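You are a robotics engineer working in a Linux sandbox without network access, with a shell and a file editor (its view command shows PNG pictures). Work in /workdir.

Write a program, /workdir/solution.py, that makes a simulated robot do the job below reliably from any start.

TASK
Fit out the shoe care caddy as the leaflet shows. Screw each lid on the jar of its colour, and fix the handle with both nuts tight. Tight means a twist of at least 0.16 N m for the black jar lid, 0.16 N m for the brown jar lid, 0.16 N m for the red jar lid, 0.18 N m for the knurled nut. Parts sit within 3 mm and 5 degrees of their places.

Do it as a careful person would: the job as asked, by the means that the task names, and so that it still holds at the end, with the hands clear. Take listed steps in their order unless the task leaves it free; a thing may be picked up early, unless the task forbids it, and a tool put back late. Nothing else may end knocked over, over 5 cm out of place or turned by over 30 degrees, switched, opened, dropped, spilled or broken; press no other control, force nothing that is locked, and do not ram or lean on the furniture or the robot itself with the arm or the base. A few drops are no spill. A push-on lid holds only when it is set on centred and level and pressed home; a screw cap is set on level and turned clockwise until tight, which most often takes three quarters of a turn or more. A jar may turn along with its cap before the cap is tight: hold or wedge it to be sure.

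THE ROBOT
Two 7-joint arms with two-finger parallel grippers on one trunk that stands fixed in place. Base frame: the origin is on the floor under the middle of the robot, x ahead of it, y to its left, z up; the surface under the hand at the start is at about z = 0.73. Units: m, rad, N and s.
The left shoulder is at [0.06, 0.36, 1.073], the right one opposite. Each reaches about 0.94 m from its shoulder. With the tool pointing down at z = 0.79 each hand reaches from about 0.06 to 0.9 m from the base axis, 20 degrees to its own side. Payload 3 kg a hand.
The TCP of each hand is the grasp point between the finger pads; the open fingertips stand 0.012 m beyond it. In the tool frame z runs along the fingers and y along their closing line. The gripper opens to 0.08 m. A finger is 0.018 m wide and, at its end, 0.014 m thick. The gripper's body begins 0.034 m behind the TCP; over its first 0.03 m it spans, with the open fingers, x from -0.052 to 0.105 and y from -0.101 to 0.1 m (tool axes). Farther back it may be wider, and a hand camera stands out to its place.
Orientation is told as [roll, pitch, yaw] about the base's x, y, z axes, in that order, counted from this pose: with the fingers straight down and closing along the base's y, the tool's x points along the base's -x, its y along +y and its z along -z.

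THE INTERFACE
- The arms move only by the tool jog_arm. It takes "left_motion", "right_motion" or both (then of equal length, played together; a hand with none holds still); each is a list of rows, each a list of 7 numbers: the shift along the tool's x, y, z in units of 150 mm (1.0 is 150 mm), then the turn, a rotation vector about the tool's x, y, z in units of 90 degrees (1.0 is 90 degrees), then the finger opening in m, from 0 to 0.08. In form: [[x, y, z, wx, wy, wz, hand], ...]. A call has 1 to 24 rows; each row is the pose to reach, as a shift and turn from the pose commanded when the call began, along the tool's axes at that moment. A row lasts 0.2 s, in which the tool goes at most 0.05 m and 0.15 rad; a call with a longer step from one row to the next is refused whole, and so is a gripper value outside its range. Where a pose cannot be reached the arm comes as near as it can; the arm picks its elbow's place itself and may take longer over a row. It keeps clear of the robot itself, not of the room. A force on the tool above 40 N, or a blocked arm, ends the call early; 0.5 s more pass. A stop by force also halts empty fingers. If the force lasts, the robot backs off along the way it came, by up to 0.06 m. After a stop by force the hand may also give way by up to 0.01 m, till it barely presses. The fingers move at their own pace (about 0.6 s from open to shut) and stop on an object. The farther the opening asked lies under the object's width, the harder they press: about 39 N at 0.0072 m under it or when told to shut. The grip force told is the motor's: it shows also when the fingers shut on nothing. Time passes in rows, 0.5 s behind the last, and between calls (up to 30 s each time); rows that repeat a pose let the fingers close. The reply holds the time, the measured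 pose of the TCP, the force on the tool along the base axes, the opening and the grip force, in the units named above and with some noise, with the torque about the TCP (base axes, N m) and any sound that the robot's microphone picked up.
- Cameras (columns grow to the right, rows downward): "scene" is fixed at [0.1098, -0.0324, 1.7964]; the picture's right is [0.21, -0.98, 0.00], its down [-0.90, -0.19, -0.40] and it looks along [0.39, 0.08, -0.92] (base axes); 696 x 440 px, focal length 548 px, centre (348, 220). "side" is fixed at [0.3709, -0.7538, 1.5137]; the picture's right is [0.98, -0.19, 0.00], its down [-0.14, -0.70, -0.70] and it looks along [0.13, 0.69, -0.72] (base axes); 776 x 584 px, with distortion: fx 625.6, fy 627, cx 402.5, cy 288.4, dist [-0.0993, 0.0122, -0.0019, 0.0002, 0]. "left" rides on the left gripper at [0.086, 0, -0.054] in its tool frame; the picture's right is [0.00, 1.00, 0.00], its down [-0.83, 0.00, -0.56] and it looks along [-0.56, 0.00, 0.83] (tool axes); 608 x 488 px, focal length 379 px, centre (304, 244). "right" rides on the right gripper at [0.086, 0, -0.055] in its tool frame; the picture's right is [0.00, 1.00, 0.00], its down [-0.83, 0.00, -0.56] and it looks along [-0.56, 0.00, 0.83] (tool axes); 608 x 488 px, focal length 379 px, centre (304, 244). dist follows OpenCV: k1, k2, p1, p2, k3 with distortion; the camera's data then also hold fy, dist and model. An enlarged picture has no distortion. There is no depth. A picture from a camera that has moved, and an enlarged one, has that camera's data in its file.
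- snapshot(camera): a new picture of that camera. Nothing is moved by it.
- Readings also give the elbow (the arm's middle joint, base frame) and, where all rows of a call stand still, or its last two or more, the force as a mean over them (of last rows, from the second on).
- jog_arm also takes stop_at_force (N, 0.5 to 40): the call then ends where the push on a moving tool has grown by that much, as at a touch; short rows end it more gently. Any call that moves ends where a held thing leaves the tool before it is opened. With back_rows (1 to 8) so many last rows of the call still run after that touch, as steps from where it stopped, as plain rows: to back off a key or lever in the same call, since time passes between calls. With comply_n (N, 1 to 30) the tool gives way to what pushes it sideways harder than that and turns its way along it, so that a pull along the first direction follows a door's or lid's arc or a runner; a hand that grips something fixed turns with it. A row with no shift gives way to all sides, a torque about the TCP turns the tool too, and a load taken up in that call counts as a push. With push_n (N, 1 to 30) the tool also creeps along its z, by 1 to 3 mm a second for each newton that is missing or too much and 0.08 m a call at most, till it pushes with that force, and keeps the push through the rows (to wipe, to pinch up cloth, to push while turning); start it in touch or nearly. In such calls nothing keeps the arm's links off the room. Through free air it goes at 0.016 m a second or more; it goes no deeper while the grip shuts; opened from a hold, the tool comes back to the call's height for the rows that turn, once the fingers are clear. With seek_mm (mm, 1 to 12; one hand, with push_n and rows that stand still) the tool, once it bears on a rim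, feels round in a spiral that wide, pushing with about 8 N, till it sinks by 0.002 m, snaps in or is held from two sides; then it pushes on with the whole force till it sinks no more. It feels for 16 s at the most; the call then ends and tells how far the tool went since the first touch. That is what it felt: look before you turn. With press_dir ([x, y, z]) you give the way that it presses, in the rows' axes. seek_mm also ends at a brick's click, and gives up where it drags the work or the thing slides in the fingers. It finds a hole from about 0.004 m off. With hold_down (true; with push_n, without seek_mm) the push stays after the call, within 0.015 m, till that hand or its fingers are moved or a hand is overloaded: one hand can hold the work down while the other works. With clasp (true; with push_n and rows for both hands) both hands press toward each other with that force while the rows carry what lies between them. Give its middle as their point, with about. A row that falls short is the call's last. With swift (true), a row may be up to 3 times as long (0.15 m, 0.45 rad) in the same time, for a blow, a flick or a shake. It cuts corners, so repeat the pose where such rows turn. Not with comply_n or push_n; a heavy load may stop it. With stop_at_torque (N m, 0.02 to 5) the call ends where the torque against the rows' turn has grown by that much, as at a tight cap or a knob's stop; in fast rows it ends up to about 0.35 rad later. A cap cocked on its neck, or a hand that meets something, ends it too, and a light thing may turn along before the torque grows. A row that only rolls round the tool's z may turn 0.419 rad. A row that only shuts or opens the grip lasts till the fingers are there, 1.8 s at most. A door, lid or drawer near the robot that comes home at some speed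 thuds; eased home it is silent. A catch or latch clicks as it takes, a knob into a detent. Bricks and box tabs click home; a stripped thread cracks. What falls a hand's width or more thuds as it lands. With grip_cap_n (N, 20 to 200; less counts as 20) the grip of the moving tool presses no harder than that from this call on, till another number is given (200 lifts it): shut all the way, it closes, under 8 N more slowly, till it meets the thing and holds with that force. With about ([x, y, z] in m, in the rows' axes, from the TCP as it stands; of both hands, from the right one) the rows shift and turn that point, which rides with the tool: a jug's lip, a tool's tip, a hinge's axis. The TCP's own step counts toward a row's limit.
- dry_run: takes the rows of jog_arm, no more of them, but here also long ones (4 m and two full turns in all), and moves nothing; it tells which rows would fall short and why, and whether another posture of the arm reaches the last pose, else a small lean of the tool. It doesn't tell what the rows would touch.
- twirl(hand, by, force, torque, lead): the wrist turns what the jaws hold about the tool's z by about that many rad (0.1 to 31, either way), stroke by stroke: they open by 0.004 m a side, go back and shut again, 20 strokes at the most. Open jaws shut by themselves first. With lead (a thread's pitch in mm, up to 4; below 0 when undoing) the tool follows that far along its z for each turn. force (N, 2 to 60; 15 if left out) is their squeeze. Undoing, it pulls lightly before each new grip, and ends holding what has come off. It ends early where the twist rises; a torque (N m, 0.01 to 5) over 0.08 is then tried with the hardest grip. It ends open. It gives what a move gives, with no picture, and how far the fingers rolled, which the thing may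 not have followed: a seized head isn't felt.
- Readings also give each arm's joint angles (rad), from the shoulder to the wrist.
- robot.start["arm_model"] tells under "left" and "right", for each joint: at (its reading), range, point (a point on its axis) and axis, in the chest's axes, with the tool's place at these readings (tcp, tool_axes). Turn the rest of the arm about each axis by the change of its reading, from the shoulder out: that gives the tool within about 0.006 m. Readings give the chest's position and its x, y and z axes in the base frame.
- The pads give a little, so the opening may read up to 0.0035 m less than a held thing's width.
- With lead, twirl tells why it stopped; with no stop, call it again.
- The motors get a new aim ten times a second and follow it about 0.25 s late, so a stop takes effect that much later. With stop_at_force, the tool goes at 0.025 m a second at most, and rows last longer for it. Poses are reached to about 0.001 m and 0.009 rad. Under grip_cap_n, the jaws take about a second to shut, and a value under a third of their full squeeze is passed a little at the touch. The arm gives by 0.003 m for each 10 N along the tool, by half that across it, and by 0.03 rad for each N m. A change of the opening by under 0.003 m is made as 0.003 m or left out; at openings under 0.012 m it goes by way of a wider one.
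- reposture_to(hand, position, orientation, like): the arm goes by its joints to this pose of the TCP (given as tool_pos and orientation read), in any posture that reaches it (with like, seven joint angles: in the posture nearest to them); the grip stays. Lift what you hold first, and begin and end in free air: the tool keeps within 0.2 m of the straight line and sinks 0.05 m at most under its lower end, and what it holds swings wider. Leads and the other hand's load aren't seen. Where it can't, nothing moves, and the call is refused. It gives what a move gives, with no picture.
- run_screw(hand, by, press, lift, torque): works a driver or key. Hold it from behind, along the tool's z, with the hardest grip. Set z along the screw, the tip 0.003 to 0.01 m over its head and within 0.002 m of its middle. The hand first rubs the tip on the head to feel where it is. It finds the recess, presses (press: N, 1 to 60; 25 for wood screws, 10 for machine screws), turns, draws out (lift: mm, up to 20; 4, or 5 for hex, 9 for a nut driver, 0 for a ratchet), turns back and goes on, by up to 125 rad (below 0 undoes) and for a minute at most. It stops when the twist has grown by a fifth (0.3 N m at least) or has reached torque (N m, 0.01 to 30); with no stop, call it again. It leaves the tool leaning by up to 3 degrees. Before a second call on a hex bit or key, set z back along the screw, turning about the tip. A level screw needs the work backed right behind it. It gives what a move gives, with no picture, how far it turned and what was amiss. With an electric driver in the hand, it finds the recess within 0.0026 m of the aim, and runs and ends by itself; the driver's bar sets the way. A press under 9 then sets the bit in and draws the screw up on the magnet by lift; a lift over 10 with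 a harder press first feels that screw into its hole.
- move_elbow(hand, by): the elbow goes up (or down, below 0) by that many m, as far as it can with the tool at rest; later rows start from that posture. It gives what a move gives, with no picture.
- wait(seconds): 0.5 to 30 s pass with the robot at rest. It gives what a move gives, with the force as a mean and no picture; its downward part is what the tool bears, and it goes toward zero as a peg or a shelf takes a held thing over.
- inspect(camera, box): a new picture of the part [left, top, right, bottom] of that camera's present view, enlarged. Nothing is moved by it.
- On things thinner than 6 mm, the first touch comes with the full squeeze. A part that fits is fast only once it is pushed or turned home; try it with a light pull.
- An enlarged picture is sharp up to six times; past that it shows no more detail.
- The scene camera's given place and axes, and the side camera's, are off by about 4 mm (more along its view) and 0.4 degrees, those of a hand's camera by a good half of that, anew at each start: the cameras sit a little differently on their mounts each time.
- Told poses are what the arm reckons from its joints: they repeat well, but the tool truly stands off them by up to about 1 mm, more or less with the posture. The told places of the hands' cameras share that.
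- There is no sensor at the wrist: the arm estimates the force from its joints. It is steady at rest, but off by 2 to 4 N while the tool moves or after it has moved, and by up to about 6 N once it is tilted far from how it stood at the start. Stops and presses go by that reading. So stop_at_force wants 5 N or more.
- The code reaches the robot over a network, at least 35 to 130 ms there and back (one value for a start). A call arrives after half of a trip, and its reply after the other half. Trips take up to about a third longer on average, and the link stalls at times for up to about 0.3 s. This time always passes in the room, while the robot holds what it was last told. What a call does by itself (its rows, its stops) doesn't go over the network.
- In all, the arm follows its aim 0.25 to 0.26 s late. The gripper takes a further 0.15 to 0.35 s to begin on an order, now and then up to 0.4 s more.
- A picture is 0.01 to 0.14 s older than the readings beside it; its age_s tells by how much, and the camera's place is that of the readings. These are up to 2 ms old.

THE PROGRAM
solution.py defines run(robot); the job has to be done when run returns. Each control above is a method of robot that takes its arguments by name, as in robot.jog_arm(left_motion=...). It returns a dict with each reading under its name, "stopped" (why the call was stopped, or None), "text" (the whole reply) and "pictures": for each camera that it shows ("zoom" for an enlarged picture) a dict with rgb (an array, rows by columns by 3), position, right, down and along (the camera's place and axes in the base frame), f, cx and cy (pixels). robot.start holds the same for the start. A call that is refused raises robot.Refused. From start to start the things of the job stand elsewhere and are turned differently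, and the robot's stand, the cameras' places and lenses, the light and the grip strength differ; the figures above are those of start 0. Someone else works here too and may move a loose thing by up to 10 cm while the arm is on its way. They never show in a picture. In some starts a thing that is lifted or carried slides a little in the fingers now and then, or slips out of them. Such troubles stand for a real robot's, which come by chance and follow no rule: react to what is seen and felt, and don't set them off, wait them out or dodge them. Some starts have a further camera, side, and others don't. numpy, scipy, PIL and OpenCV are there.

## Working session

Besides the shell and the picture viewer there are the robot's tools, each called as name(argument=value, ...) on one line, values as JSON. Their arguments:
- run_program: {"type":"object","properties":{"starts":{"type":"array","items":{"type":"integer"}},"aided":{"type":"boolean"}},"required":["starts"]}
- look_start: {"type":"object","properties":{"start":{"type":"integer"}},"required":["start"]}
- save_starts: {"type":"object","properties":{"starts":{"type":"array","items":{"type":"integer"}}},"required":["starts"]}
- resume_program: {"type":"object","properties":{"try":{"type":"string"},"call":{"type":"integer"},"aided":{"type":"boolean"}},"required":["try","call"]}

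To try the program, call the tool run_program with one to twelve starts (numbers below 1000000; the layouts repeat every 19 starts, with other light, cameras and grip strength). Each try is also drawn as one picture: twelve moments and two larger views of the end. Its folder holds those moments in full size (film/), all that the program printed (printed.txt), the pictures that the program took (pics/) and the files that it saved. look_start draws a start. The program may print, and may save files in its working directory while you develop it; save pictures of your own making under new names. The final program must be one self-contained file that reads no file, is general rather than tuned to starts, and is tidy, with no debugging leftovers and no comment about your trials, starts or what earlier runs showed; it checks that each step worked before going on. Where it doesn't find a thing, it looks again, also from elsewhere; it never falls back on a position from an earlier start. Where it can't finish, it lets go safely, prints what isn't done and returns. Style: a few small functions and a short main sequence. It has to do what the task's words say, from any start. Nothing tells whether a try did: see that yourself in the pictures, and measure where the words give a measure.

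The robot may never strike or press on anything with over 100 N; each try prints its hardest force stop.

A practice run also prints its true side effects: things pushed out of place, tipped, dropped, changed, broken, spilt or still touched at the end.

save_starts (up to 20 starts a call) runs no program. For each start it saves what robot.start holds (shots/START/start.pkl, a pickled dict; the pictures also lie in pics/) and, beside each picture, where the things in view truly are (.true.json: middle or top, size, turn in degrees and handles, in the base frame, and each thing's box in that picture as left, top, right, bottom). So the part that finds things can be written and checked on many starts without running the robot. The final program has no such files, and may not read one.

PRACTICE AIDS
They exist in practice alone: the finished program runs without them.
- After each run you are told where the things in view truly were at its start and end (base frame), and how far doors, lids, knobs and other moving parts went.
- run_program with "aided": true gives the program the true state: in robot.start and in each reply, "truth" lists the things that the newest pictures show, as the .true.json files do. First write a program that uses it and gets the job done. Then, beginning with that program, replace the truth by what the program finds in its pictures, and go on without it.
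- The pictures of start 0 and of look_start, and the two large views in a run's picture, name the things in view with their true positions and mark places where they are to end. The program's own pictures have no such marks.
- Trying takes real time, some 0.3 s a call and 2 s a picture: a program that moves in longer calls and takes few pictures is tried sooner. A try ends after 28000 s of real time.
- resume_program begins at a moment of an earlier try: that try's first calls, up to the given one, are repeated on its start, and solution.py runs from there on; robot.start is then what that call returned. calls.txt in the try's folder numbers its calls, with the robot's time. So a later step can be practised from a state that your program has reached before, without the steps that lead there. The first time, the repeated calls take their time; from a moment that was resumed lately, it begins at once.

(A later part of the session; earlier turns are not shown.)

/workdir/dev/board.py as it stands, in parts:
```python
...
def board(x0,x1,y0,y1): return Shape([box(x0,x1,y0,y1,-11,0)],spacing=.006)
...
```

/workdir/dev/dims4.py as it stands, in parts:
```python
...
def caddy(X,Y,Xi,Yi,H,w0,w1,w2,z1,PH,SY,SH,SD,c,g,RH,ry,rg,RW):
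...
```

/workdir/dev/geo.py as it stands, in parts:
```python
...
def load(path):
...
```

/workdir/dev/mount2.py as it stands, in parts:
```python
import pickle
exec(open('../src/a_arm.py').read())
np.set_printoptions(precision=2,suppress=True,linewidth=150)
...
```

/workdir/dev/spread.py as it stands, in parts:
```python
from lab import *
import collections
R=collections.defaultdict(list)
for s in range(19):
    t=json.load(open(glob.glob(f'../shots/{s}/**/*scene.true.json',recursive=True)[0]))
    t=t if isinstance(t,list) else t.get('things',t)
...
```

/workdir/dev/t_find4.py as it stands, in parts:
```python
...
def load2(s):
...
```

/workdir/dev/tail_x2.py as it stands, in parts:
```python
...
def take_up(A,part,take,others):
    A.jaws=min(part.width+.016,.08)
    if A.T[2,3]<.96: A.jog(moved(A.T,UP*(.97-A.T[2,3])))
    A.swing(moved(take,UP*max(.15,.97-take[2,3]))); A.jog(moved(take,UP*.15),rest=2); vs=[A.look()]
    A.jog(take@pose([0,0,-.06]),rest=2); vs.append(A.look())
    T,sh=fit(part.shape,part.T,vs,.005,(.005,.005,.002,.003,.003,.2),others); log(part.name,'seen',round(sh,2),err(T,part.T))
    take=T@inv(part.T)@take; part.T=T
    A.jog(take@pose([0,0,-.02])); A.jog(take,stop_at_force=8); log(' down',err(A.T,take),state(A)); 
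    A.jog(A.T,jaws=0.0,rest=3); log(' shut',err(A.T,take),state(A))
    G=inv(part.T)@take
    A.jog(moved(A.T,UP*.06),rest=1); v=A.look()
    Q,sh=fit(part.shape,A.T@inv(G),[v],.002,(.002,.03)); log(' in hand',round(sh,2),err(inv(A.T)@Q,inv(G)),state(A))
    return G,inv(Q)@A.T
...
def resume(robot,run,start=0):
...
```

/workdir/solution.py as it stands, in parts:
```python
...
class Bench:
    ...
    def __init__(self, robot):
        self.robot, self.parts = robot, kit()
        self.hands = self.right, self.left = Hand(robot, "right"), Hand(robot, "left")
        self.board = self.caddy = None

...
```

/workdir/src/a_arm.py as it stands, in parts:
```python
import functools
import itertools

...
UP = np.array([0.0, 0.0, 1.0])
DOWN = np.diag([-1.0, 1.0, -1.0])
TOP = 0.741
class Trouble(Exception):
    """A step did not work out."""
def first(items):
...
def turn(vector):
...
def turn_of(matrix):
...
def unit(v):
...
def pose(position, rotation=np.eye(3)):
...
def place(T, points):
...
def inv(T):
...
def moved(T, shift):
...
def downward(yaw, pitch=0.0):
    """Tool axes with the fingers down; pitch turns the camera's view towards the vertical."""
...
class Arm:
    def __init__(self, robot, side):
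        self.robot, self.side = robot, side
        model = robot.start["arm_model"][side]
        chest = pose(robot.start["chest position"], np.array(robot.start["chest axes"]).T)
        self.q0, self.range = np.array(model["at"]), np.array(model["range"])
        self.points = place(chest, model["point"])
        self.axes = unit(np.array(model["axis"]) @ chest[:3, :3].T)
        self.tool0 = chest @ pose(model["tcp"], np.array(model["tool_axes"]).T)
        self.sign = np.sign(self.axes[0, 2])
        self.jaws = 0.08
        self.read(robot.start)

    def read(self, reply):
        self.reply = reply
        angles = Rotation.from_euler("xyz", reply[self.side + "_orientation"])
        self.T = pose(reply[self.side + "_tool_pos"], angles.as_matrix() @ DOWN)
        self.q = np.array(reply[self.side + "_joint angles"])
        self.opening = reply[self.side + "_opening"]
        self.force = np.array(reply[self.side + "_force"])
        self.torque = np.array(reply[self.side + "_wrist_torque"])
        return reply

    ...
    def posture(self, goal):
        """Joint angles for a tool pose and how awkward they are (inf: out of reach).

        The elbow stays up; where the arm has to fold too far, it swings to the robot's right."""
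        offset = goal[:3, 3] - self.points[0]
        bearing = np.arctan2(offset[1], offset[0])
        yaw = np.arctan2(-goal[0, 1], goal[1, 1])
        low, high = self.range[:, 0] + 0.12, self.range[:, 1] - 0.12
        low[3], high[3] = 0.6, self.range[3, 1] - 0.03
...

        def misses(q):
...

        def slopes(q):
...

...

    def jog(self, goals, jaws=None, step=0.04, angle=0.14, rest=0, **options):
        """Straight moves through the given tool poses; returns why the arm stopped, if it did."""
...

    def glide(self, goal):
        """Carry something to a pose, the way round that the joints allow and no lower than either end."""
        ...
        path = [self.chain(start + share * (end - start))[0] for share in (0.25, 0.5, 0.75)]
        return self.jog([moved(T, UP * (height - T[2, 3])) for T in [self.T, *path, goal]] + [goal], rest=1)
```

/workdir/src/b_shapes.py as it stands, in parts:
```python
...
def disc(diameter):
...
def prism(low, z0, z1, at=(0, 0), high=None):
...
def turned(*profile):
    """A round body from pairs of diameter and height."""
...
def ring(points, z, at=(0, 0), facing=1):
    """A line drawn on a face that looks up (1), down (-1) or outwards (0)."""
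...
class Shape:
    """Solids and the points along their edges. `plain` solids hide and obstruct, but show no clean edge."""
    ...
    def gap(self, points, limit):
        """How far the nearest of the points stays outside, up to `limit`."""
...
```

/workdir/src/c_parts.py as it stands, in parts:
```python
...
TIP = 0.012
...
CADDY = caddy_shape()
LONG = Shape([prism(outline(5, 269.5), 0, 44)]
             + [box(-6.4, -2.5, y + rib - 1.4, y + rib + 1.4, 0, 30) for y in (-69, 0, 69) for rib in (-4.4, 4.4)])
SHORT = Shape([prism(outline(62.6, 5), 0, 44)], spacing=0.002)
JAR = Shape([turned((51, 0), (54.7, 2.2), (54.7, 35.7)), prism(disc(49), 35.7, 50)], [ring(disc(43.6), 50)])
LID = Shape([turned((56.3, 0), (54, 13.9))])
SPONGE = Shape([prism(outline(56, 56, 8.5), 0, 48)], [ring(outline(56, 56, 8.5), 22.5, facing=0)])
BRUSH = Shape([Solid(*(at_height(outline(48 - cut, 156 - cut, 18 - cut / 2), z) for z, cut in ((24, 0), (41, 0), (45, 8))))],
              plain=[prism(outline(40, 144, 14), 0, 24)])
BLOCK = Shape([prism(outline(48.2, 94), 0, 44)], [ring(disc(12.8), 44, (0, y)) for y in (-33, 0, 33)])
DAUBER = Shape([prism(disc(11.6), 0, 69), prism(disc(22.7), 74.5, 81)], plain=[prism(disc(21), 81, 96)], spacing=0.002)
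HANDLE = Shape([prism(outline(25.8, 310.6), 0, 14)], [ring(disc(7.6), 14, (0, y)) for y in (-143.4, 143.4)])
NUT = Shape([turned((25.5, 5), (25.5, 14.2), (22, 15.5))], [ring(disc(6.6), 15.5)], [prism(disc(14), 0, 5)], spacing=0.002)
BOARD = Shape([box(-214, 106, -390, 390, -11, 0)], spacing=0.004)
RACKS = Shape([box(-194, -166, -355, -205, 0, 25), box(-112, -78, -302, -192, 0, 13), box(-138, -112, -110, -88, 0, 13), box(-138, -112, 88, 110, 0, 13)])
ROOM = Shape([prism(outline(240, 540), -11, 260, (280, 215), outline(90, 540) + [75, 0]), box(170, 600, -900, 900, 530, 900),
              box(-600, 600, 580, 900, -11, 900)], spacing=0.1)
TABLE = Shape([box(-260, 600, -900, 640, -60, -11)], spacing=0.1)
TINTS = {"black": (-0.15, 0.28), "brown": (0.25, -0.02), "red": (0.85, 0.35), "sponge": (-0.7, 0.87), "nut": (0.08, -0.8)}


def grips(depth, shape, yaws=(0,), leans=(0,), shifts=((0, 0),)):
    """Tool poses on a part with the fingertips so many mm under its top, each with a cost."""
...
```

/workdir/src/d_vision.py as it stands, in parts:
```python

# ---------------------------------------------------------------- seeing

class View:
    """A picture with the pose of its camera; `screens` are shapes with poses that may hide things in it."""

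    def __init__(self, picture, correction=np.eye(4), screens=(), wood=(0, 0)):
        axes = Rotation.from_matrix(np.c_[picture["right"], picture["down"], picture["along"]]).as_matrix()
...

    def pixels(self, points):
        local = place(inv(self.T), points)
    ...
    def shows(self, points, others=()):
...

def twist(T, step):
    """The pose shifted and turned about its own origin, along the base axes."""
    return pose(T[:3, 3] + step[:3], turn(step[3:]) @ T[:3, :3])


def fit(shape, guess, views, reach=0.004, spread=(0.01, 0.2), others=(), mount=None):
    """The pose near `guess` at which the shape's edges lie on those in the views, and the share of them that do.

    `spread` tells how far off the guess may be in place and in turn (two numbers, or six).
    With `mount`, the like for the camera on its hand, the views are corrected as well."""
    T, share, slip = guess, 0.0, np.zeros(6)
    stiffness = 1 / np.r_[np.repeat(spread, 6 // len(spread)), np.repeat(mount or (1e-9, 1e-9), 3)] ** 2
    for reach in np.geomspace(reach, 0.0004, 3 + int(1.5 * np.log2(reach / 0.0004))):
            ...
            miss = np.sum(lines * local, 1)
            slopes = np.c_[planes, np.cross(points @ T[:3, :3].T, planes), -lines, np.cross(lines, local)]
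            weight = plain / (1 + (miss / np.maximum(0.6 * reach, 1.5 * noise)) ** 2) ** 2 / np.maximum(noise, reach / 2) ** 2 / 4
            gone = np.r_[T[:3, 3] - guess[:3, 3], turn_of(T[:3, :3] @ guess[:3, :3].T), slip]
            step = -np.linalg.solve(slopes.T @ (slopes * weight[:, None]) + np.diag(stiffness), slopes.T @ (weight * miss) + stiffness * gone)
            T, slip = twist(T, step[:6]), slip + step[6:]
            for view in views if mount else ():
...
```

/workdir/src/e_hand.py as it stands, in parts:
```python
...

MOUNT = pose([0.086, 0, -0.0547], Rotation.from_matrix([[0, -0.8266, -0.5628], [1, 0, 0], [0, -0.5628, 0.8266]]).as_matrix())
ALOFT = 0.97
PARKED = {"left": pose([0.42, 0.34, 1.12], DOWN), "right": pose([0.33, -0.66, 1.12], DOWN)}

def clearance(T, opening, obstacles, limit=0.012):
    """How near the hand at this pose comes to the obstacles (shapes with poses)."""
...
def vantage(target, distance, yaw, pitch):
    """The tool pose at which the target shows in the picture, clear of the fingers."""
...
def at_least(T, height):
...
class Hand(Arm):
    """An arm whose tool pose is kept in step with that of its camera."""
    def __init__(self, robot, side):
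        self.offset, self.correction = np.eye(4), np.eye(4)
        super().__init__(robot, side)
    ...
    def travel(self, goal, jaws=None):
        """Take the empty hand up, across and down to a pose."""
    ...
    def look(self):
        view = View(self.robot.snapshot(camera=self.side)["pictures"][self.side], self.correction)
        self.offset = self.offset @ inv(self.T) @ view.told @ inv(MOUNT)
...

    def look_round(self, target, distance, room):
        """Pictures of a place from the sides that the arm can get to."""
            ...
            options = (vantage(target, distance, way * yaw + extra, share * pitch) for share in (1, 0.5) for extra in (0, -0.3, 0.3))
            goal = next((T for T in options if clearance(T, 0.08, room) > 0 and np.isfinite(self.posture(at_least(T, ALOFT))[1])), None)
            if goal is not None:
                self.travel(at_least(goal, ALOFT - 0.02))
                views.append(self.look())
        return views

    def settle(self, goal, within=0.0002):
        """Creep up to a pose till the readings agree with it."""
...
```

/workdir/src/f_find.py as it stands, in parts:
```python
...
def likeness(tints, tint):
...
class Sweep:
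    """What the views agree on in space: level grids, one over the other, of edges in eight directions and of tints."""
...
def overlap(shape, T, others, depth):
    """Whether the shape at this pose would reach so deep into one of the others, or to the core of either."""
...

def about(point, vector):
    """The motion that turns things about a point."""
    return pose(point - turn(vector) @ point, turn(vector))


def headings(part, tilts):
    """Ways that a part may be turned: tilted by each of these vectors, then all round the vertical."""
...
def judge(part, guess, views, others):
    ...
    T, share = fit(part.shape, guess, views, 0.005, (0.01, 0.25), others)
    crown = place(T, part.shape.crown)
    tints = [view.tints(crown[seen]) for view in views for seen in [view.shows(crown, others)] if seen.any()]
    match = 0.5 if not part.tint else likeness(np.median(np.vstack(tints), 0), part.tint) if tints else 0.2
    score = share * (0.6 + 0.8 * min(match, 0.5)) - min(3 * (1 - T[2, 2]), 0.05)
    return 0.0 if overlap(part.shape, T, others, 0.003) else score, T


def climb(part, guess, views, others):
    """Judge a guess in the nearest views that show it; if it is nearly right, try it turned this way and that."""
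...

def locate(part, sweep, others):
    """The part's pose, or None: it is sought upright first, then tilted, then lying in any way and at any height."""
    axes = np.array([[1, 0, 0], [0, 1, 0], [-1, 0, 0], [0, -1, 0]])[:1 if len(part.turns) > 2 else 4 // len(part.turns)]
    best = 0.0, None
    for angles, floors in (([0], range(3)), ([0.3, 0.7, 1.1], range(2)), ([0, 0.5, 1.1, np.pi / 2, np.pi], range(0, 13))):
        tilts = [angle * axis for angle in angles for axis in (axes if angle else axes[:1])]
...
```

```bash
cd /workdir && python3 - <<'E'
p='src/c_parts.py'; s=open(p).read()
s=s.replace('NUT = Shape([turned((25.5, 5), (25.5, 14.2), (22, 15.5))], [ring(disc(6.6), 15.5)], [prism(disc(14), 0, 5)], spacing=0.002)',
 'NUT = Shape([turned((25.2, 5.7), (25.2, 14.4), (22, 16)), prism(disc(14.6), 0, 5.7)], [ring(disc(6.2), 16), ring(disc(6.2), 0, facing=-1)],\n            spacing=0.002)')
s=s[:s.index('def grips(')]+'''Hold = collections.namedtuple("Hold", "cost T width")


def from_above(height, width, yaws=(0,), leans=(0,), shifts=((0, 0),)):
    """Holds with the fingertips reaching down to this height on a part."""
    return [Hold(2 * abs(lean) + np.hypot(x, y) / 50, pose([x / 1000, y / 1000, height / 1000 + TIP * np.cos(lean) + 0.009 * abs(np.sin(lean))],
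                                                           downward(yaw, lean)), width / 1000)
            for yaw in yaws for lean in leans for x, y in shifts]


def all_round(height, width, yaws=(0,)):
    """Holds from every side on the part's axis at this height."""
    return [Hold(1 + abs(lean) + (0.012 - bite) * 50, pose(UP * height / 1000, downward(yaw, lean)) @ pose([0, 0, bite - TIP]), width / 1000)
            for yaw in yaws for lean in np.arange(-11, 12) * np.pi / 12 for bite in (0.004, 0.01)]


class Part:
    """A thing to be fitted. It looks the same after a turn by 1 / `sides`, and belongs at `spot` in the caddy's frame.

    One of its `holds` takes it to `drop` mm over that spot, or till it touches; the `spare` ones serve to set it upright."""

    def __init__(self, name, shape, sides, spot, drop, holds, spare=(), on=None):
        self.name, self.shape, self.holds, self.spare, self.on = name, shape, holds, list(spare), on
        self.tint = TINTS.get(name.split()[0])
        self.turns = [pose([0, 0, 0], turn(UP * 2 * np.pi * k / sides)) for k in range(sides)]
        self.spot, self.drop = pose(np.array(spot) / 1000), drop / 1000
        self.T, self.sure, self.inside = None, False, False


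def kit():
    """The parts in the order of the leaflet."""
    across, leans, along = (np.pi / 2,), (0, -0.2, 0.2, -0.4, 0.4), [(0, 0), (0, -12), (0, 12)]
    jars = [Part(f"{colour} jar", JAR, 24, (-30.5, y, 8), 4, from_above(41, 49, leans=leans), all_round(24, 55))
            for colour, y in (("black", 103.5), ("brown", 34.5), ("red", -34.5))]
    block = Part("dauber block", BLOCK, 2, (34.5, 85.5, 8), 9, from_above(36, 48, across, leans, along), all_round(26, 48, across))
    return [Part("long divider", LONG, 1, (4, 0, 8), -1.5, from_above(32, 5, (np.pi / 2, -np.pi / 2))),
            *(Part("short divider", SHORT, 2, (-30.5, y, 8), -1.5, from_above(30, 5, (0,), (0, -0.15, 0.15), [(x, 0) for x in (0, -8, -14, 8, 14)]),
                   all_round(22, 63, across)) for y in (69, 0, -69)),
            *jars,
            *(Part(jar.name.replace("jar", "lid"), LID, 36, 1000 * jar.spot[:3, 3] + 38.7 * UP, 3.5, from_above(7, 55), all_round(7, 55), jar)
              for jar in jars),
            Part("sponge", SPONGE, 4, (-30.5, -103.5, 8), 7, from_above(38, 56, leans=leans), all_round(28, 56)),
            Part("brush", BRUSH, 2, (34.5, -52.5, 8), 11, from_above(34, 48, across, leans, along), all_round(33, 48, across)),
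            block,
            *(Part(f"{colour} dauber", DAUBER, 24, (34.5, y, 20), -1.5, from_above(72, 22, leans=leans), all_round(78, 22), block)
              for colour, y in (("black", 118.5), ("brown", 85.5), ("red", 52.5))),
            Part("handle", HANDLE, 2, (0, 0, 118.2), -1.5, from_above(2, 26, across, leans)),
            *(Part("nut", NUT, 24, (0, y, 132.2), 3.5, from_above(5, 25), all_round(10, 25)) for y in (143.4, -143.4))]
'''
s=s.replace('(0.08, -0.8)}\n\n\nHold','(0.08, -0.8)}\nHold')
open(p,'w').write(s)
p='src/a_arm.py'; s=open(p).read()
s=s.replace('import functools\n','import collections\nimport copy\nimport functools\n')
open(p,'w').write(s)

p='src/d_vision.py'; s=open(p).read()
s=s.replace('''def twist(T, step):
    """The pose shifted and turned about its own origin, along the base axes."""
    return pose(T[:3, 3] + step[:3], turn(step[3:]) @ T[:3, :3])


def fit(shape, guess, views, reach=0.004, spread=(0.01, 0.2), others=(), mount=None):''','''def about(point, vector):
    """The motion that turns things about a point."""
    return pose(point - turn(vector) @ point, turn(vector))


def fit(shape, guess, views, reach, spread, others=(), mount=None, hinge=None):''')
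s=s.replace('''    `spread` tells how far off the guess may be in place and in turn (two numbers, or six).
''','''    `spread` tells how far off the guess may be in place and in turn about the shape's point `hinge` (two numbers, or six).
''')
s=s.replace("    T, share, slip = guess, 0.0, np.zeros(6)\n","    T, share, slip, hinge = guess, 0.0, np.zeros(6), shape.middle if hinge is None else hinge\n")
s=s.replace("np.cross(points @ T[:3, :3].T, planes)","np.cross((points - hinge) @ T[:3, :3].T, planes)")
s=s.replace("gone = np.r_[T[:3, 3] - guess[:3, 3],","gone = np.r_[place(T, hinge) - place(guess, hinge),")
s=s.replace("T, slip = twist(T, step[:6]), slip + step[6:]","T, slip = moved(about(place(T, hinge), step[3:6]) @ T, step[:3]), slip + step[6:]")
s=s.replace('''    def pixels(self, points):''','''    def on_tool(self):
        """The same view in the frame of the hand that carries the camera."""
        view, tool = copy.copy(self), self.told @ inv(MOUNT)
        view.T, view.screens = inv(tool) @ self.T, [(shape, inv(tool) @ T) for shape, T in self.screens[:1]]
        return view

    def pixels(self, points):''')
s=s.replace('''# ---------------------------------------------------------------- seeing

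''','''# ---------------------------------------------------------------- seeing

MOUNT = pose([0.086, 0, -0.0547], Rotation.from_matrix([[0, -0.8266, -0.5628], [1, 0, 0], [0, -0.5628, 0.8266]]).as_matrix())


''')
open(p,'w').write(s)

p='src/e_hand.py'; s=open(p).read()
s=s.replace('''MOUNT = pose([0.086, 0, -0.0547], Rotation.from_matrix([[0, -0.8266, -0.5628], [1, 0, 0], [0, -0.5628, 0.8266]]).as_matrix())
''','')
s=s.replace('pose([0.42, 0.34, 1.12], DOWN)','pose([0.42, 0.34, 1.25], DOWN)')
s=s.replace("self.offset, self.correction = np.eye(4), np.eye(4)","self.offset, self.correction, self.wood = np.eye(4), np.eye(4), (0, 0)")
s=s.replace('["pictures"][self.side], self.correction)','["pictures"][self.side], self.correction, wood=self.wood)')
s=s.replace('''                views.append(self.look())
''','''                views.append(self.look())
                views[-1].screens.append((RACKS, board))
''').replace("def look_round(self, target, distance, room):","def look_round(self, target, distance, board):").replace("clearance(T, 0.08, room) > 0","clearance(T, 0.08, [(ROOM, board)]) > 0")
open(p,'w').write(s)

p='src/f_find.py'; s=open(p).read()
a=s.index('def about'); b=s.index('def headings'); s=s[:a]+s[b:]
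a=s.index('    crown = place(T, part.shape.crown)\n    tints'); b=s.index('def climb')
s=s[:a]+'''    crown = place(T, part.shape.crown)
    tints = [view.tints(crown[seen]) for view in views for seen in [view.shows(crown, others)] if seen.any()]
    if part.tint and tints and T[2, 2] > 0.7 and part.tint != max(TINTS.values(), key=lambda tint: likeness(np.median(np.vstack(tints), 0), tint)):
        share *= 0.55
    return 0.0 if overlap(part.shape, T, others, 0.003) else share - min(3 * (1 - T[2, 2]), 0.05), T


'''+s[b:]
s=s.replace('"""The part\'s pose, or None: it is sought upright first, then tilted, then lying in any way and at any height."""','"""The best score and pose for a part: it is sought upright, then tilted, then lying in any way and at any height."""')
open(p,'w').write(s)
E
cat > src/g_plan.py <<'E'


# ---------------------------------------------------------------- planning

Way = collections.namedtuple("Way", "cost hand hold take put")


def ranked(poses, opening, obstacles, room):
    """The tool poses at which the hand is clear, with a cost for being near things."""
    clear = [T for T in poses if clearance(T, opening, obstacles, 0.001) > 0.0003]
    return sorted(((0.006 / max(clearance(moved(T, UP * 0.008), opening, obstacles, 0.008), 0.0003)
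                    + 2 * (clearance(T, opening, room, 0.001) < 0), T) for T in clear), key=first)


def easiest(hand, options, opening, obstacles):
    """Of ranked poses, the one that suits this hand best and that it can come to from above and from behind."""
    best = np.inf, None
    for cost, T in options:
        if cost < best[0]:
            cost += hand.posture(T)[1] + 3 * max(-T[1, 3] * np.sign(hand.points[0, 1]) - 0.1, 0)
            ways = [T @ pose([0, 0, -0.03]), T @ pose([0, 0, -0.06]), moved(T, UP * 0.03), moved(T, UP * 0.08), T @ pose([0, 0, -0.12])]
            if (cost < best[0] and all(clearance(way, opening, obstacles, 0.001) > 0 for way in ways)
                    and all(np.isfinite(hand.posture(way)[1]) for way in (ways[-1], moved(T, UP * 0.15)))):
                best = cost, T
    return best


def plan(bench, part, start, goals, holds):
    """The cheapest way to take a part that lies at `start` to one of the goals."""
    best, obstacles, room = Way(np.inf, None, None, None, None), bench.obstacles(part), [(ROOM, bench.board)]
    for hold in sorted(holds, key=first):
        if hold.cost + 1.5 < best.cost:
            wide, narrow = min(hold.width + 0.014, 0.08), hold.width + 0.006
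            takes = ranked([start @ S @ hold.T for S in part.turns], wide, obstacles, room)
            puts = ranked([goal @ S @ hold.T for goal in goals for S in part.turns if takes], narrow, bench.obstacles(part, part.on), room)
            for hand in bench.hands if puts else ():
                take_cost, take = easiest(hand, takes, wide, obstacles)
                put_cost, put = easiest(hand, puts if take is not None else [], narrow, bench.obstacles(part, part.on))
                best = min(best, Way(hold.cost + take_cost + put_cost, hand, hold, take, put), key=first)
    return best


def free_spots(bench, part):
    """Poses on the front of the board at which the part has room to stand."""
    for y in (0, 0.055, -0.055, 0.17, -0.17, 0.25, 0.33):
        for x in (-0.125, -0.188):
            T = bench.board @ pose([x, y, 0])
            if all(shape.gap(place(inv(S) @ T, part.shape.cloud), 0.01) > 0.008 for shape, S in bench.obstacles(part)[2:]):
                yield T


def route(bench, part):
    """A way for the part and whether it leads to its spot; else it leads to a place where the part can be taken better."""
    goal = moved(bench.goal(part), UP * part.drop)
    way = plan(bench, part, part.T, [goal], part.holds)
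    if np.isfinite(way.cost):
        return way, True
    spots = (T for T in free_spots(bench, part) if np.isfinite(plan(bench, part, T, [goal], part.holds).cost))
    way = plan(bench, part, part.T, list(itertools.islice(spots, 4)), part.holds + part.spare)
    if np.isfinite(way.cost):
        return way, False
    raise Trouble(f"no hand can take the {part.name} as it lies")
E
cat > src/h_bench.py <<'E'


# ---------------------------------------------------------------- the bench

def tilt(T):
    return np.arccos(np.clip(T[2, 2], -1, 1))


def levelled(T, point):
    """The pose set upright, turned about one of its own points."""
    return about(place(T, point), unit(np.cross(T[:3, 2], UP)) * tilt(T)) @ T


class Bench:
    """The two hands and what they know of the things on the table."""

    def __init__(self, robot):
        self.parts = kit()
        self.hands = self.right, self.left = Hand(robot, "right"), Hand(robot, "left")
        self.board = self.caddy = None

    def things(self, *but):
        return [(CADDY, self.caddy)] + [(part.shape, part.T) for part in self.parts if part not in but and part.T is not None]

    def obstacles(self, *but):
        return [(BOARD, self.board), (TABLE, self.board), (RACKS, self.board), *self.things(*but)]

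    def goal(self, part):
        """Where the part is to go: on the part that takes it, if there is one."""
        return part.on.T @ inv(part.on.spot) @ part.spot if part.on else self.caddy @ part.spot

    def use(self, hand):
        """Park the other hand, out of this one's way."""
        for other in self.hands:
            if other is not hand and np.linalg.norm(other.T[:3, 3] - PARKED[other.side][:3, 3]) > 0.02:
                other.travel(PARKED[other.side], 0.08)
        return hand

    def find_caddy(self):
        hand = self.use(self.right)
        for y in (0, -0.15, 0.1):
            hand.travel(vantage(np.array([0.52, y, TOP]), 0.48, 0, 0.25), 0.08)
            views = [hand.look()]
            guesses = Sweep(views, [0.25, -0.4, TOP], [0.9, 0.4, TOP]).search(CADDY, [turn(UP * yaw) for yaw in np.arange(-0.6, 0.61, 0.03)], [0])
            share, T = max((fit(CADDY, T, views, 0.005, (0.01, 0.01, 0.001, 0.002, 0.002, 0.05))[::-1] for T in guesses[:4]), key=first)
            if share > 0.65:
                return T
        raise Trouble("the caddy is not to be seen")

    def calibrate(self, hand):
        """From views of the caddy all round, find how the camera sits on the hand and what colour it gives the board."""
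        views = self.use(hand).look_round(place(self.caddy, [-0.01, 0, 0.02]), 0.3, self.board)
        spread = (0.01, 0.01, 0.004, 0.002, 0.002, 0.03)
        for reach in (0.004, 0.002, 0.007):
            for view in views:
                view.T = view.told
            T, share = fit(CADDY, fit(CADDY, self.caddy, views, reach, spread)[0], views, 0.003, spread, mount=(0.002, 0.004))
            if share > 0.7:
                self.board = self.caddy = T
                wood = place(T, np.mgrid[-0.2:0.1:0.02, -0.38:0.38:0.02, 0:1].reshape(3, -1).T)
                hand.wood = np.median(np.vstack([view.tints(wood[view.shows(wood, self.things())]) for view in views]), 0)
                hand.correction = inv(views[0].told) @ views[0].T
                for view in views:
                    view.wood = hand.wood
                return views
        raise Trouble(f"the {hand.side} camera does not agree with itself about the caddy")

    def look_at(self, x, y, distance):
        """Views of a place given in the board's frame, taken by the hand on that side."""
        target = place(self.board, [np.clip(x, -0.2, 0.06), np.clip(y, -0.4, 0.34), 0])
        return self.use(self.left if target[1] > 0.02 else self.right).look_round(target, distance, self.board)

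    def sweep(self, views, x=0.0, y=0.0, reach=0.6):
        return Sweep(views, self.board[:3, 3] + [max(x - reach, -0.28), max(y - reach, -0.6), -0.011],
                     self.board[:3, 3] + [min(x + reach, 0.33), min(y + reach, 0.58), 0])

    def survey(self):
        """Find the caddy, then the parts, large ones first."""
        self.board = self.caddy = self.find_caddy()
        views = self.calibrate(self.right) + self.look_at(-0.07, -0.28, 0.41) + self.calibrate(self.left) + self.look_at(-0.07, 0.28, 0.41)
        sweep = self.sweep(views)
        for part in sorted(self.parts, key=lambda part: -part.shape.radius):
            score, T = locate(part, sweep, self.things(part), thorough=False)
            part.T, part.sure = T if score > 0.4 else None, score > 0.6 and tilt(T) < 0.4

    def search(self, part):
        """Look for a part closely where it was last known, then round there, then all over the table."""
        places = [] if part.T is None else [(*place(inv(self.board) @ part.T, part.shape.middle)[:2], distance) for distance in (0.27, 0.4)]
        for x, y, distance in places + [(-0.05, y, 0.42) for y in (0, 0.3, -0.3)]:
            score, T = locate(part, self.sweep(self.look_at(x, y, distance), x, y, 0.7 * distance), self.things(part), thorough=True)
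            if score > 0.52:
                part.T, part.sure = T, True
                return
        part.T = None
        raise Trouble(f"the {part.name} is not to be seen")

    def confirm(self, part, guess, views):
        """Measure a part that should be near the guess; one that seems level is taken to be so."""
        others = self.things(part, part.on) if part.shape is LID else self.things(part)
        T, share = fit(part.shape, guess, views, 0.005, (0.005, 0.005, 0.003, 0.05, 0.05, 0.1), others)
        flat, flat_share = fit(part.shape, levelled(T, part.shape.middle), views, 0.002, (0.005, 0.005, 0.002, 0.002, 0.002, 0.1), others)
        part.T, part.sure = flat if flat_share > share - 0.04 else T, max(share, flat_share) > 0.5
        if not part.sure:
            part.T = guess
            raise Trouble(f"the {part.name} is not where it should be")

    def track(self, views, *but):
        """Measure the caddy anew, as it may have been shoved, and move along what is in it."""
        for reach in (0.002, 0.006, 0.015):
            T, share = fit(CADDY, self.caddy, views, reach, (reach, reach, 0.0005, 0.002, 0.002, 5 * reach), self.things(*but)[1:])
            if share > 0.6:
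                for part in self.parts:
                    if part.inside:
                        part.T = T @ inv(self.caddy) @ part.T
                self.caddy = T
                return
        raise Trouble("the caddy is not where it was")

    def miss(self, part):
        """The shift and the turn that would take the part's middle to its place in the caddy."""
        goal = self.caddy @ part.spot
        swing = turn_of(goal[:3, :3] @ part.T[:3, :3].T) if len(part.turns) < 5 else unit(np.cross(part.T[:3, 2], UP)) * tilt(part.T)
        return place(goal, part.shape.middle) - place(part.T, part.shape.middle), swing
E
cat > src/i_steps.py <<'E'


# ---------------------------------------------------------------- handling

def in_hand(hand, part, guess, views):
    """The held part's pose in the tool frame: about as guessed, unless it fits plainly better slid between the pads."""
    if hand.opening < 0.002:
        part.T, part.sure = hand.T @ guess, False
        raise Trouble(f"the {part.name} has slipped out of the fingers")
    views, hinge = [view.on_tool() for view in views], inv(guess)[:3, 3]
    firm = fit(part.shape, guess, views, 0.002, (0.002, 0.0005, 0.001, 0.004, 0.006, 0.004), hinge=hinge)
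    slid = fit(part.shape, guess, views, 0.006, (0.01, 0.001, 0.01, 0.02, 0.15, 0.02), hinge=hinge)
    return slid[0] if slid[1] > firm[1] + 0.08 else firm[0]


def take(bench, part, way):
    """Grip the part; gives its pose in the tool frame."""
    hand, held = bench.use(way.hand), inv(way.take) @ part.T
    hand.travel(way.take @ pose([0, 0, -0.12]), min(way.hold.width + 0.014, 0.08))
    views = [hand.look()]
    hand.jog(way.take @ pose([0, 0, -0.06]), rest=1)
    bench.confirm(part, part.T, views + [hand.look()])
    grip = part.T @ inv(held)
    if np.linalg.norm(grip[:3, 3] - way.take[:3, 3]) > 0.003 and clearance(grip, hand.jaws, bench.obstacles(part)) < 0:
        raise Trouble(f"the {part.name} needs another hold")
    part.sure = False
    hand.jog(grip @ pose([0, 0, -0.025]))
    hand.jog(grip, stop_at_force=8, rest=1)
    if np.linalg.norm(grip[:3, 3] - hand.T[:3, 3]) > 0.003:
        raise Trouble(f"the fingers met something on their way to the {part.name}")
    hand.jog(hand.T, 0.0, rest=2)
    if not 0.5 * way.hold.width < hand.opening < way.hold.width + 0.003:
        raise Trouble(f"the fingers did not close on the {part.name}")
    part.inside = False
    return in_hand(hand, part, inv(hand.T) @ part.T, [hand.look()])


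def carry(bench, hand, part, held, goal, hover):
    """Bring the held part over the caddy's posts to hover over a tool pose; gives two views taken on the way down."""
    def lifted(T):
        return moved(T, UP * max(bench.board[2, 3] + 0.16 - place(T @ held, part.shape.cloud)[:, 2].min(), 0.06))

    views = []
    for move, T in ((hand.jog, lifted(hand.T)), (hand.glide, lifted(goal)), (hand.jog, moved(goal, UP * hover))):
        stopped = move(T, rest=2)
        part.T = hand.T @ held
        if stopped or hand.opening < 0.002:
            raise Trouble(f"the {part.name} did not get there: {stopped}")
        views += [hand.look()] if move == hand.glide or views else []
    return views


def lower(hand, put):
    """Go down to a pose, as far as a touch allows; tells whether it got within 4 mm."""
    hand.jog(put, step=0.005, stop_at_force=10, rest=1)
    return hand.T[2, 3] < put[2, 3] + 0.004


def let_go(bench, hand, part, held, width):
    """Open the fingers, draw them off and see where the part has come to rest."""
    guess = moved(hand.T @ held, -UP * max(part.drop, 0) * part.inside)
    hand.jog(hand.T, width + 0.007, rest=2)
    views, start = [], hand.T
    for back in (0.05, 0.12):
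        hand.jog(start @ pose([0, 0, -back]), rest=2)
        views.append(hand.look())
    bench.confirm(part, guess, views)
    return views


def insert(bench, hand, part, held, put):
    """Carry the held part to the caddy and lower it onto its spot; gives its pose in the tool frame."""
    facing = inv(bench.goal(part)) @ put @ held
    facing = moved(min(part.turns, key=lambda S: np.linalg.norm(S[:3, :3] - facing[:3, :3])), UP * part.drop)
    askew = pose([0, 0, 0], turn(UP * 0.25 * (part.shape is LONG)))
    hover = 0.038 if part.shape is LONG else 0.025 if part.shape in (LID, NUT) else 0.046
    views = carry(bench, hand, part, held, bench.goal(part) @ facing @ askew @ inv(held), hover)
    for _ in range(3):
        held = in_hand(hand, part, held, views[-1:])
        for view in views:
            view.screens.append((part.shape, view.told @ inv(MOUNT) @ held))
        bench.track(views, part)
        put = bench.goal(part) @ facing @ inv(held)
        if clearance(moved(put, UP * 0.001), hand.opening + 0.004, bench.obstacles(part, part.on)) < 0:
            raise Trouble(f"the {part.name} sits badly in the fingers")
        hand.settle(moved(put, UP * (hover - 0.008 * (part.shape is not LONG))))
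        if lower(hand, put):
            part.inside = True
            return held
        hand.jog(moved(put, UP * hover), rest=2)
        views = [hand.look()]
    raise Trouble(f"the {part.name} does not go in")


def set_aside(bench, hand, part, held, width, spots):
    """Stand the held part on the first of these places that the hand can get to."""
    obstacles = bench.obstacles(part)
    for spot in spots:
        options = ranked([spot @ S @ inv(held) for S in part.turns], width + 0.006, obstacles, [(ROOM, bench.board)])
        put = easiest(hand, options, width + 0.006, obstacles)[1]
        if put is not None:
            spot = put @ held
            held = in_hand(hand, part, held, carry(bench, hand, part, held, put, 0.04))
            lower(hand, moved(spot @ inv(held), -UP * 0.002))
            return let_go(bench, hand, part, held, width)
    raise Trouble(f"there is no room to set the {part.name} down")


def move(bench, part):
    """Take the part and put it on its spot, or first on a place from which that is possible."""
    way, direct = route(bench, part)
    hand, held, home = way.hand, take(bench, part, way), part.T
    if not direct:
        set_aside(bench, hand, part, held, way.hold.width, [way.put @ inv(way.hold.T)])
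        return
    try:
        held = insert(bench, hand, part, held, way.put)
    except Trouble:
        if hand.opening > 0.002:
            set_aside(bench, hand, part, held, way.hold.width, [home] * int(tilt(home) < 0.05) + list(free_spots(bench, part)))
        raise
    if part.shape in (LID, NUT):
        part.T = hand.T @ held
        (screw_lid if part.shape is LID else screw_nut)(bench, hand, part)
    else:
        bench.track(let_go(bench, hand, part, held, way.hold.width))
        part.T = max((part.T @ S for S in part.turns), key=lambda T: T[:3, 0] @ bench.caddy[:3, 0])


# ---------------------------------------------------------------- screwing

def free_turn(hand, T, axis, way, obstacles):
    """How far the open hand can turn about an upright axis, anticlockwise (1) or clockwise (-1)."""
    for angle in np.arange(0.04, 2.6, 0.04):
        roll = hand.q[6] - hand.sign * way * angle
        if not hand.range[6, 0] + 0.2 < roll < hand.range[6, 1] - 0.2 or clearance(about(axis, UP * way * angle) @ T, 0.066, obstacles, 0.004) < 0.003:
            break
    return angle - 0.04


def gaze(bench, hand, part):
    """Measure a screwed part from where the hand is."""
    views = [hand.look()]
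    part.T, share = fit(part.shape, part.T, views, 0.003, (0.003, 0.003, 0.002, 0.02, 0.02, 0.001))
    if share < 0.45:
        part.sure = part.inside = False
        raise Trouble(f"the {part.name} has come off")
    return part.T[2, 3] - (bench.caddy @ part.spot)[2, 3]


def centre_jar(bench, hand, lid):
    """Shut the fingers on the lid and slide it, with its jar, to the middle of the compartment."""
    hand.jog(hand.T, 0.0, rest=2)
    gaze(bench, hand, lid)
    shift = bench.miss(lid)[0] * [1, 1, 0]
    hand.jog(moved(hand.T, shift), rest=1)
    lid.T = moved(lid.T, shift)


def screw_lid(bench, hand, lid):
    """Turn the lid in strokes, pressing so that the jar stays put, till two strokes running end on the torque."""
    obstacles, tight = bench.obstacles(lid, lid.on), 0
    for _ in range(45):
        axis = lid.T[:3, 3]
        turns = np.arange(0, free_turn(hand, hand.T, axis, -1, obstacles) + 0.001, 0.04)
        goals = [hand.T] * 2 + [about(axis, -UP * angle) @ hand.T for angle in turns[::-1][::2 if tight else 3][::-1]]
        stopped = hand.jog(goals[:24], push_n=27, stop_at_torque=0.3)
        hand.jog(moved(hand.T, UP * 0.0004 * max(hand.force[2], 0)))
        hand.jog(hand.T, 0.066, rest=1)
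        height = gaze(bench, hand, lid)
        tight = tight + 1 if stopped and "torque" in stopped and height < 0.0015 else 0
        back = free_turn(hand, pose(lid.T[:3, 3] * [1, 1, 0] + UP * hand.T[2, 3], hand.T[:3, :3]), lid.T[:3, 3], 1, obstacles) * (tight < 2)
        grip = pose(lid.T[:3, 3] + UP * lid.holds[0].T[2, 3], downward(np.arctan2(-hand.T[0, 1], hand.T[1, 1])))
        hand.jog([about(grip[:3, 3], UP * angle) @ grip for angle in np.linspace(0, back, 4)], rest=1)
        centre_jar(bench, hand, lid)
        if tight == 2:
            views = let_go(bench, hand, lid, pose(UP * lid.drop) @ inv(hand.T) @ lid.T, 0.057)
            lid.on.T = lid.T @ inv(lid.spot) @ lid.on.spot
            return bench.track(views)
    raise Trouble(f"the {lid.name} does not get tight")


def screw_nut(bench, hand, nut):
    """Run the nut down, centring the hand on it between the spells."""
    for spell in range(12):
        reply = hand.read(bench.robot.twirl(hand=hand.side, by=9.0 if spell else 5.0, force=15, torque=0.3, lead=1.0))
        hand.jaws = hand.opening
        nut.T = pose(place(hand.T, [0, 0, nut.holds[0].T[2, 3]]))
        height = gaze(bench, hand, nut)
        if reply["stopped"] and "torque asked" in reply["stopped"] and height < 0.0015:
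            return bench.track(let_go(bench, hand, nut, inv(hand.T) @ moved(nut.T, UP * nut.drop), 0.03))
        hand.jog(pose(nut.T[:3, 3] + UP * nut.holds[0].T[2, 3], hand.T[:3, :3]), rest=1)
    raise Trouble("the nut does not get tight")


# ---------------------------------------------------------------- the job

def fit_in(bench, part):
    """Get one part onto its spot, finding it anew after each mishap."""
    for _ in range(6):
        try:
            if not part.sure:
                bench.search(part)
            move(bench, part)
            if part.inside:
                shift, swing = bench.miss(part)
                print(f"{part.name}: {1000 * np.linalg.norm(shift):.1f} mm and {np.degrees(np.linalg.norm(swing)):.1f} degrees off its place")
                return
        except (Trouble, bench.robot.Refused) as trouble:
            print(trouble)
            part.inside = False
            back_off(bench)
    raise Trouble(f"the {part.name} could not be fitted")


def back_off(bench):
    """Open the fingers a little and draw the hands up."""
    for hand in bench.hands:
        if hand.T[2, 3] < ALOFT - 0.03:
            hand.jog(hand.T, min(max(hand.jaws, hand.opening + 0.008), 0.08), rest=2)
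            hand.jog(at_least(hand.T @ pose([0, 0, -0.02]), ALOFT))


def run(robot):
    bench = Bench(robot)
    done = 0
    try:
        bench.survey()
        for part in bench.parts:
            fit_in(bench, part)
            done += 1
    except (Trouble, robot.Refused) as trouble:
        print(f"Stopping: {trouble}. Not done: {', '.join(part.name for part in bench.parts[done:])}.")
        back_off(bench)
    bench.use(None)
E
python3 - <<'E'
p='/workdir/src/h_bench.py'; s=open(p).read()
s=s.replace("        self.parts = kit()\n","        self.robot, self.parts = robot, kit()\n"); open(p,'w').write(s)
p='/workdir/src/f_find.py'; s=open(p).read()
s=s.replace('def locate(part, sweep, others):','def locate(part, sweep, others, thorough):').replace('''    for angles, floors in (([0], range(3)), ([0.3, 0.7, 1.1], range(2)), ([0, 0.5, 1.1, np.pi / 2, np.pi], range(0, 13))):''','''    stages = [([0], range(3)), ([0.3, 0.8, np.pi / 2], range(3)), ([0, 0.5, 1.1, np.pi / 2, np.pi], range(13))]
    for angles, floors in stages[:2 + thorough]:''')
open(p,'w').write(s)
p='/workdir/src/a_arm.py'; s=open(p).read()
s=s.replace('def glide(self, goal):','def glide(self, goal, rest):').replace("+ [goal], rest=1)","+ [goal], rest=rest)")
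s=s.replace('''        offset = goal[:3, 3] - self.points[0]
''','''        offset = goal[:3, 3] - self.points[0]
        if np.linalg.norm(offset - 0.21 * goal[:3, 2]) > 0.81:
            return self.q, np.inf
''')
open(p,'w').write(s)
E
cat > dev/tail_log.py <<'E'


# ---- dev logging
import pickle, time, os, traceback, builtins
np.set_printoptions(precision=4,suppress=True,linewidth=220)
_LOG=open('log.txt','w'); _B=[None]; _N=[0]
def log(*a): builtins.print(*a,file=_LOG,flush=True)
def print(*a): log('##',*a)
def err(A,B): return np.r_[(A[:3,3]-B[:3,3])*1000,turn_of(A[:3,:3]@B[:3,:3].T)*1000].round(1)
_NAMES={id(v):k for k,v in list(globals().items()) if isinstance(v,Shape)}
_Q=[0]; _fit=fit
def fit(shape,guess,views,reach,*a,**k):
    T,sh=_fit(shape,guess,views,reach,*a,**k)
    if not _Q[0]: log(f'   fit {_NAMES[id(shape)]} n={len(views)} r={reach*1000:.0f} share={sh:.2f}',err(T,guess))
    return T,sh
_locate=locate
def locate(part,sweep,others,thorough):
    _Q[0]=1; t=time.process_time(); r=_locate(part,sweep,others,thorough); _Q[0]=0
    log(f'  locate {part.name} {r[0]:.2f}',r[1] is not None and (place(inv(_B[0].board)@r[1],part.shape.middle)*1000).round(),r[1] is not None and r[1][:3,2].round(2),f'{time.process_time()-t:.0f}s'); return r
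_route=route
def route(bench,part):
    t=time.process_time(); w,d=_route(bench,part); Z=pose(bench.board[:3,3],DOWN)
    log(f'== {part.name} {w.hand.side} direct={d} cost={w.cost:.1f} hold={w.hold.cost:.2f} take',err(w.take,Z).round(),'put',err(w.put,Z).round(),f'{time.process_time()-t:.0f}s'); return w,d
class _Robot:
    def __init__(s,r): s.r=r; s.start=r.start; s.Refused=r.Refused
    def __getattr__(s,k):
        def call(**a):
            _N[0]+=1
            try: r=getattr(s.r,k)(**a)
            except s.Refused as e: log('  REFUSED',k,e); raise
            if k=='snapshot': log(f' #{_N[0]} look {a["camera"]}'); return r
            h=a.get('hand') or ('left' if 'left_motion' in a else 'right'); opts={x:y for x,y in a.items() if x in('push_n','stop_at_force','by')}
            snd=[l for l in r['text'].split('\n') if l.startswith(('sound','heard','micro'))]
            log(f' #{_N[0]} {k[:5]} {h[0]} t={r["clock"]:.0f}',(np.array(r[h+'_tool_pos'])*1000).round(1),np.round(r[h+'_orientation'],2),'F',np.round(r[h+'_force']).astype(int),f'op={r[h+"_opening"]*1000:.1f}',opts or '',(r['stopped'] or '')[:110],*snd)
            return r
        return call
_init=Bench.__init__
def _newinit(self,robot): _init(self,robot); _B[0]=self
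Bench.__init__=_newinit
def _save():
    b=_B[0]; os.makedirs('st',exist_ok=True)
    pickle.dump(dict(board=b.board,caddy=b.caddy,hands=[(h.correction,h.wood) for h in b.hands],parts=[(p.T,p.sure,p.inside) for p in b.parts],model=b.robot.start['arm_model']),open(f'st/{_N[0]}.pkl','wb'))
_fit_in=fit_in
def fit_in(bench,part):
    if part.inside and RESUME: return
    _save(); log(f'STATE {_N[0]} {part.name}'); _fit_in(bench,part)
RESUME=open('/workdir/dev/resume.txt').read().strip() if os.path.exists('/workdir/dev/resume.txt') else ''
_run=run
def run(robot):
    t=time.time()
    if RESUME:
        st=pickle.load(open(f'/workdir/runs/{RESUME}','rb')); robot.start.setdefault('arm_model',st['model']); _N[0]=int(os.path.basename(RESUME)[:-4])
        def survey(b):
            b.board,b.caddy=st['board'],st['caddy']
            for h,(c,w) in zip(b.hands,st['hands']): h.correction,h.wood=c,w; h.jaws=min(round(h.opening,3),.08)
            for p,x in zip(b.parts,st['parts']): p.T,p.sure,p.inside=x
        Bench.survey=survey
    try: _run(_Robot(robot))
    except Exception: log(traceback.format_exc()); builtins.print(traceback.format_exc()[-600:])
    _LOG.close(); L=[l[3:].strip() for l in open('log.txt') if l.startswith('##')]
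    builtins.print(f'{time.time()-t:.0f}s;',' | '.join(l.replace(' mm and ','/').replace(' degrees off its place','')[:90] for l in L))
E
cat > dev/t_route.py <<'E'
from t_find4 import *
class Rb:
    Refused=KeyError
for s in map(int,sys.argv[1:]):
    r=Rb(); r.start=pickle.load(open(f'/workdir/shots/{s%19}/start.pkl','rb')); b=Bench(r)
    f=f'/tmp/loc_{s}.pkl'; vs,C,truth=load2(s); b.board=b.caddy=C
    if not os.path.exists(f):
        sw=b.sweep(vs)
        for p in sorted(b.parts,key=lambda p:-p.shape.radius):
            sc,T=locate(p,sw,b.things(p),False); p.T=T if sc>.4 else None
            if sc<.62: print('  weak',p.name,round(sc,2),place(inv(C),T[:3,3]),T[:3,2])
        pickle.dump([p.T for p in b.parts],open(f,'wb'))
    for p,T in zip(b.parts,pickle.load(open(f,'rb'))): p.T=T
    out=[]
    for p in b.parts:
        t=time.time()
        try:
            if p.T is None: raise Trouble('none')
            w,d=route(b,p); out.append(''.join(x[:2] for x in p.name.split())+f" {w.hand.side[0]}{w.cost:.1f}/{w.hold.cost:.1f}"+('' if d else ' RELAY')+(f'[{time.time()-t:.0f}s]' if time.time()-t>3 else ''))
        except Trouble as e: out.append(f'{p.name} FAIL {e}[{time.time()-t:.0f}s]')
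        p.T=C@p.spot
    print(s,'; '.join(out),flush=True)
E
dev/mk.sh log; cd dev; export OMP_NUM_THREADS=1; (python3 t_route.py 20 29 30 31 > /tmp/a.txt 2>&1 &  python3 t_route.py 32 37 26 23 > /tmp/b.txt 2>&1; wait); cat /tmp/a.txt /tmp/b.txt
```

```text
ok
  weak sponge 0.56 [ 0.1269 -0.0052 -0.0047] [ 0.2648 -0.1186  0.957 ]
  weak black jar 0.6 [ 0.0619  0.4003 -0.0025] [-0.0169  0.2659  0.9638]
  weak nut 0.61 [-0.219   0.3736 -0.0041] [-0.7358 -0.2719  0.6203]
20 lodi r1.5/0.0; shdi r2.2/0.5; shdi r1.6/0.0; shdi r2.2/0.5; blja l1.8/0.0; brja l1.5/0.0; reja l1.6/0.0; blli l1.5/0.0; brli l1.6/0.0; reli l1.5/0.0; sp r2.8/0.4; br r2.7/0.2; dabl r2.7/0.2; blda r1.7/0.0; brda r1.7/0.0; reda r1.7/0.0; ha l1.5/0.0; nu l1.8/0.0; nut FAIL no hand can take the nut as it lies[5s]
29 lodi r1.5/0.0; shdi r2.1/0.5; shdi r1.5/0.0; shdi r2.1/0.5; blja l1.5/0.0; brja l1.5/0.0; reja l1.6/0.0; blli l1.5/0.0; brli l1.5/0.0; reli l1.5/0.0; sp r1.5/0.0; br r2.6/0.2; dabl r2.7/0.2; blda r1.6/0.0; brda r1.6/0.0; reda r1.6/0.0; ha r1.5/0.0; nu l1.5/0.0; nu r2.2/0.0
30 lodi l1.5/0.0; shdi r2.2/0.5; shdi r1.6/0.0; shdi r2.2/0.5; blja l1.5/0.0; brja l1.5/0.0; reja l1.7/0.0; blli l1.6/0.0; brli l1.5/0.0; reli l1.6/0.0; sp r1.6/0.0; br r2.7/0.2; dabl r2.7/0.2; blda l2.1/0.0; brda l2.3/0.0; reda r2.6/0.4[4s]; ha l1.5/0.0; nu r2.2/0.0; nu r1.9/0.0
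  weak nut 0.47 [-0.2255  0.2935 -0.009 ] [ 0.0024 -0.0436  0.999 ]
31 lodi r1.5/0.0; shdi r2.1/0.5; shdi r1.5/0.0; shdi r2.1/0.5; blja l2.6/0.4; brja l1.5/0.0; reja l1.5/0.0; blli l1.5/0.0; brli l1.5/0.0; reli l1.6/0.0; sp r2.1/0.4; br r2.7/0.2; dabl r2.7/0.2; blda r1.5/0.0; brda r1.5/0.0; reda r1.5/0.0; ha r1.5/0.0; nu l1.5/0.0; nu r3.6/0.0
32 lodi l1.5/0.0; shdi r2.2/0.5; shdi r1.6/0.0; shdi r2.2/0.5; blja l1.5/0.0; brja l1.5/0.0; reja l1.7/0.0; blli l1.5/0.0; brli l1.5/0.0; reli l1.6/0.0; sp r1.5/0.0; br r2.7/0.2; dabl r2.7/0.2; blda l1.9/0.0; brda l2.1/0.0; reda l2.3/0.0; ha r1.5/0.0; nu r2.3/0.0; nu r1.7/0.0
  weak sponge 0.5 [ 0.1156 -0.2167 -0.0038] [ 0.2569 -0.0221  0.9662]
  weak nut 0.44 [-0.2348  0.3371 -0.0146] [0.0529 0.4679 0.8822]
37 lodi r1.5/0.0; shdi r2.1/0.5; shdi r1.5/0.0; shdi r2.1/0.5; blja l1.5/0.0; brja l1.5/0.0; reja l1.5/0.0; blli l3.2/1.7 RELAY[4s]; brli l1.5/0.0; reli l1.5/0.0; sp r2.2/0.4; br r2.7/0.2; dabl r2.7/0.2; blda r1.5/0.0; brda r1.6/0.0; reda r1.5/0.0; ha r1.5/0.0; nu l1.5/0.0; nut FAIL no hand can take the nut as it lies[5s]
26 lodi r1.5/0.0; shdi r2.3/0.5; shdi r1.9/0.0; shdi r2.4/0.5; blja l1.5/0.0; brja l1.5/0.0; reja r2.0/0.0[3s]; blli l1.6/0.0; brli l1.5/0.0; reli r2.1/0.0; sp r1.6/0.0; br r2.7/0.2; dabl r2.6/0.2; blda l2.2/0.0; brda l2.4/0.0[5s]; reda l3.1/0.4[4s]; ha l1.6/0.0; nu r1.5/0.0; nu r1.9/0.0
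  weak sponge 0.55 [ 0.1497 -0.042  -0.0101] [-0.048  -0.005   0.9988]
23 lodi l1.5/0.0; shdi r2.4/0.5; shdi r1.5/0.0; shdi r2.1/0.5; blja l1.5/0.0; brja l1.5/0.0; reja l2.0/0.0; blli l1.5/0.0; brli l1.6/0.0; reli l1.6/0.0; sp r1.5/0.0; br r2.7/0.2; dabl r2.9/0.2; blda l1.6/0.0; brda l1.8/0.0; reda r1.8/0.0; ha l1.5/0.0; nu l1.7/0.0; nu l1.9/0.0
```

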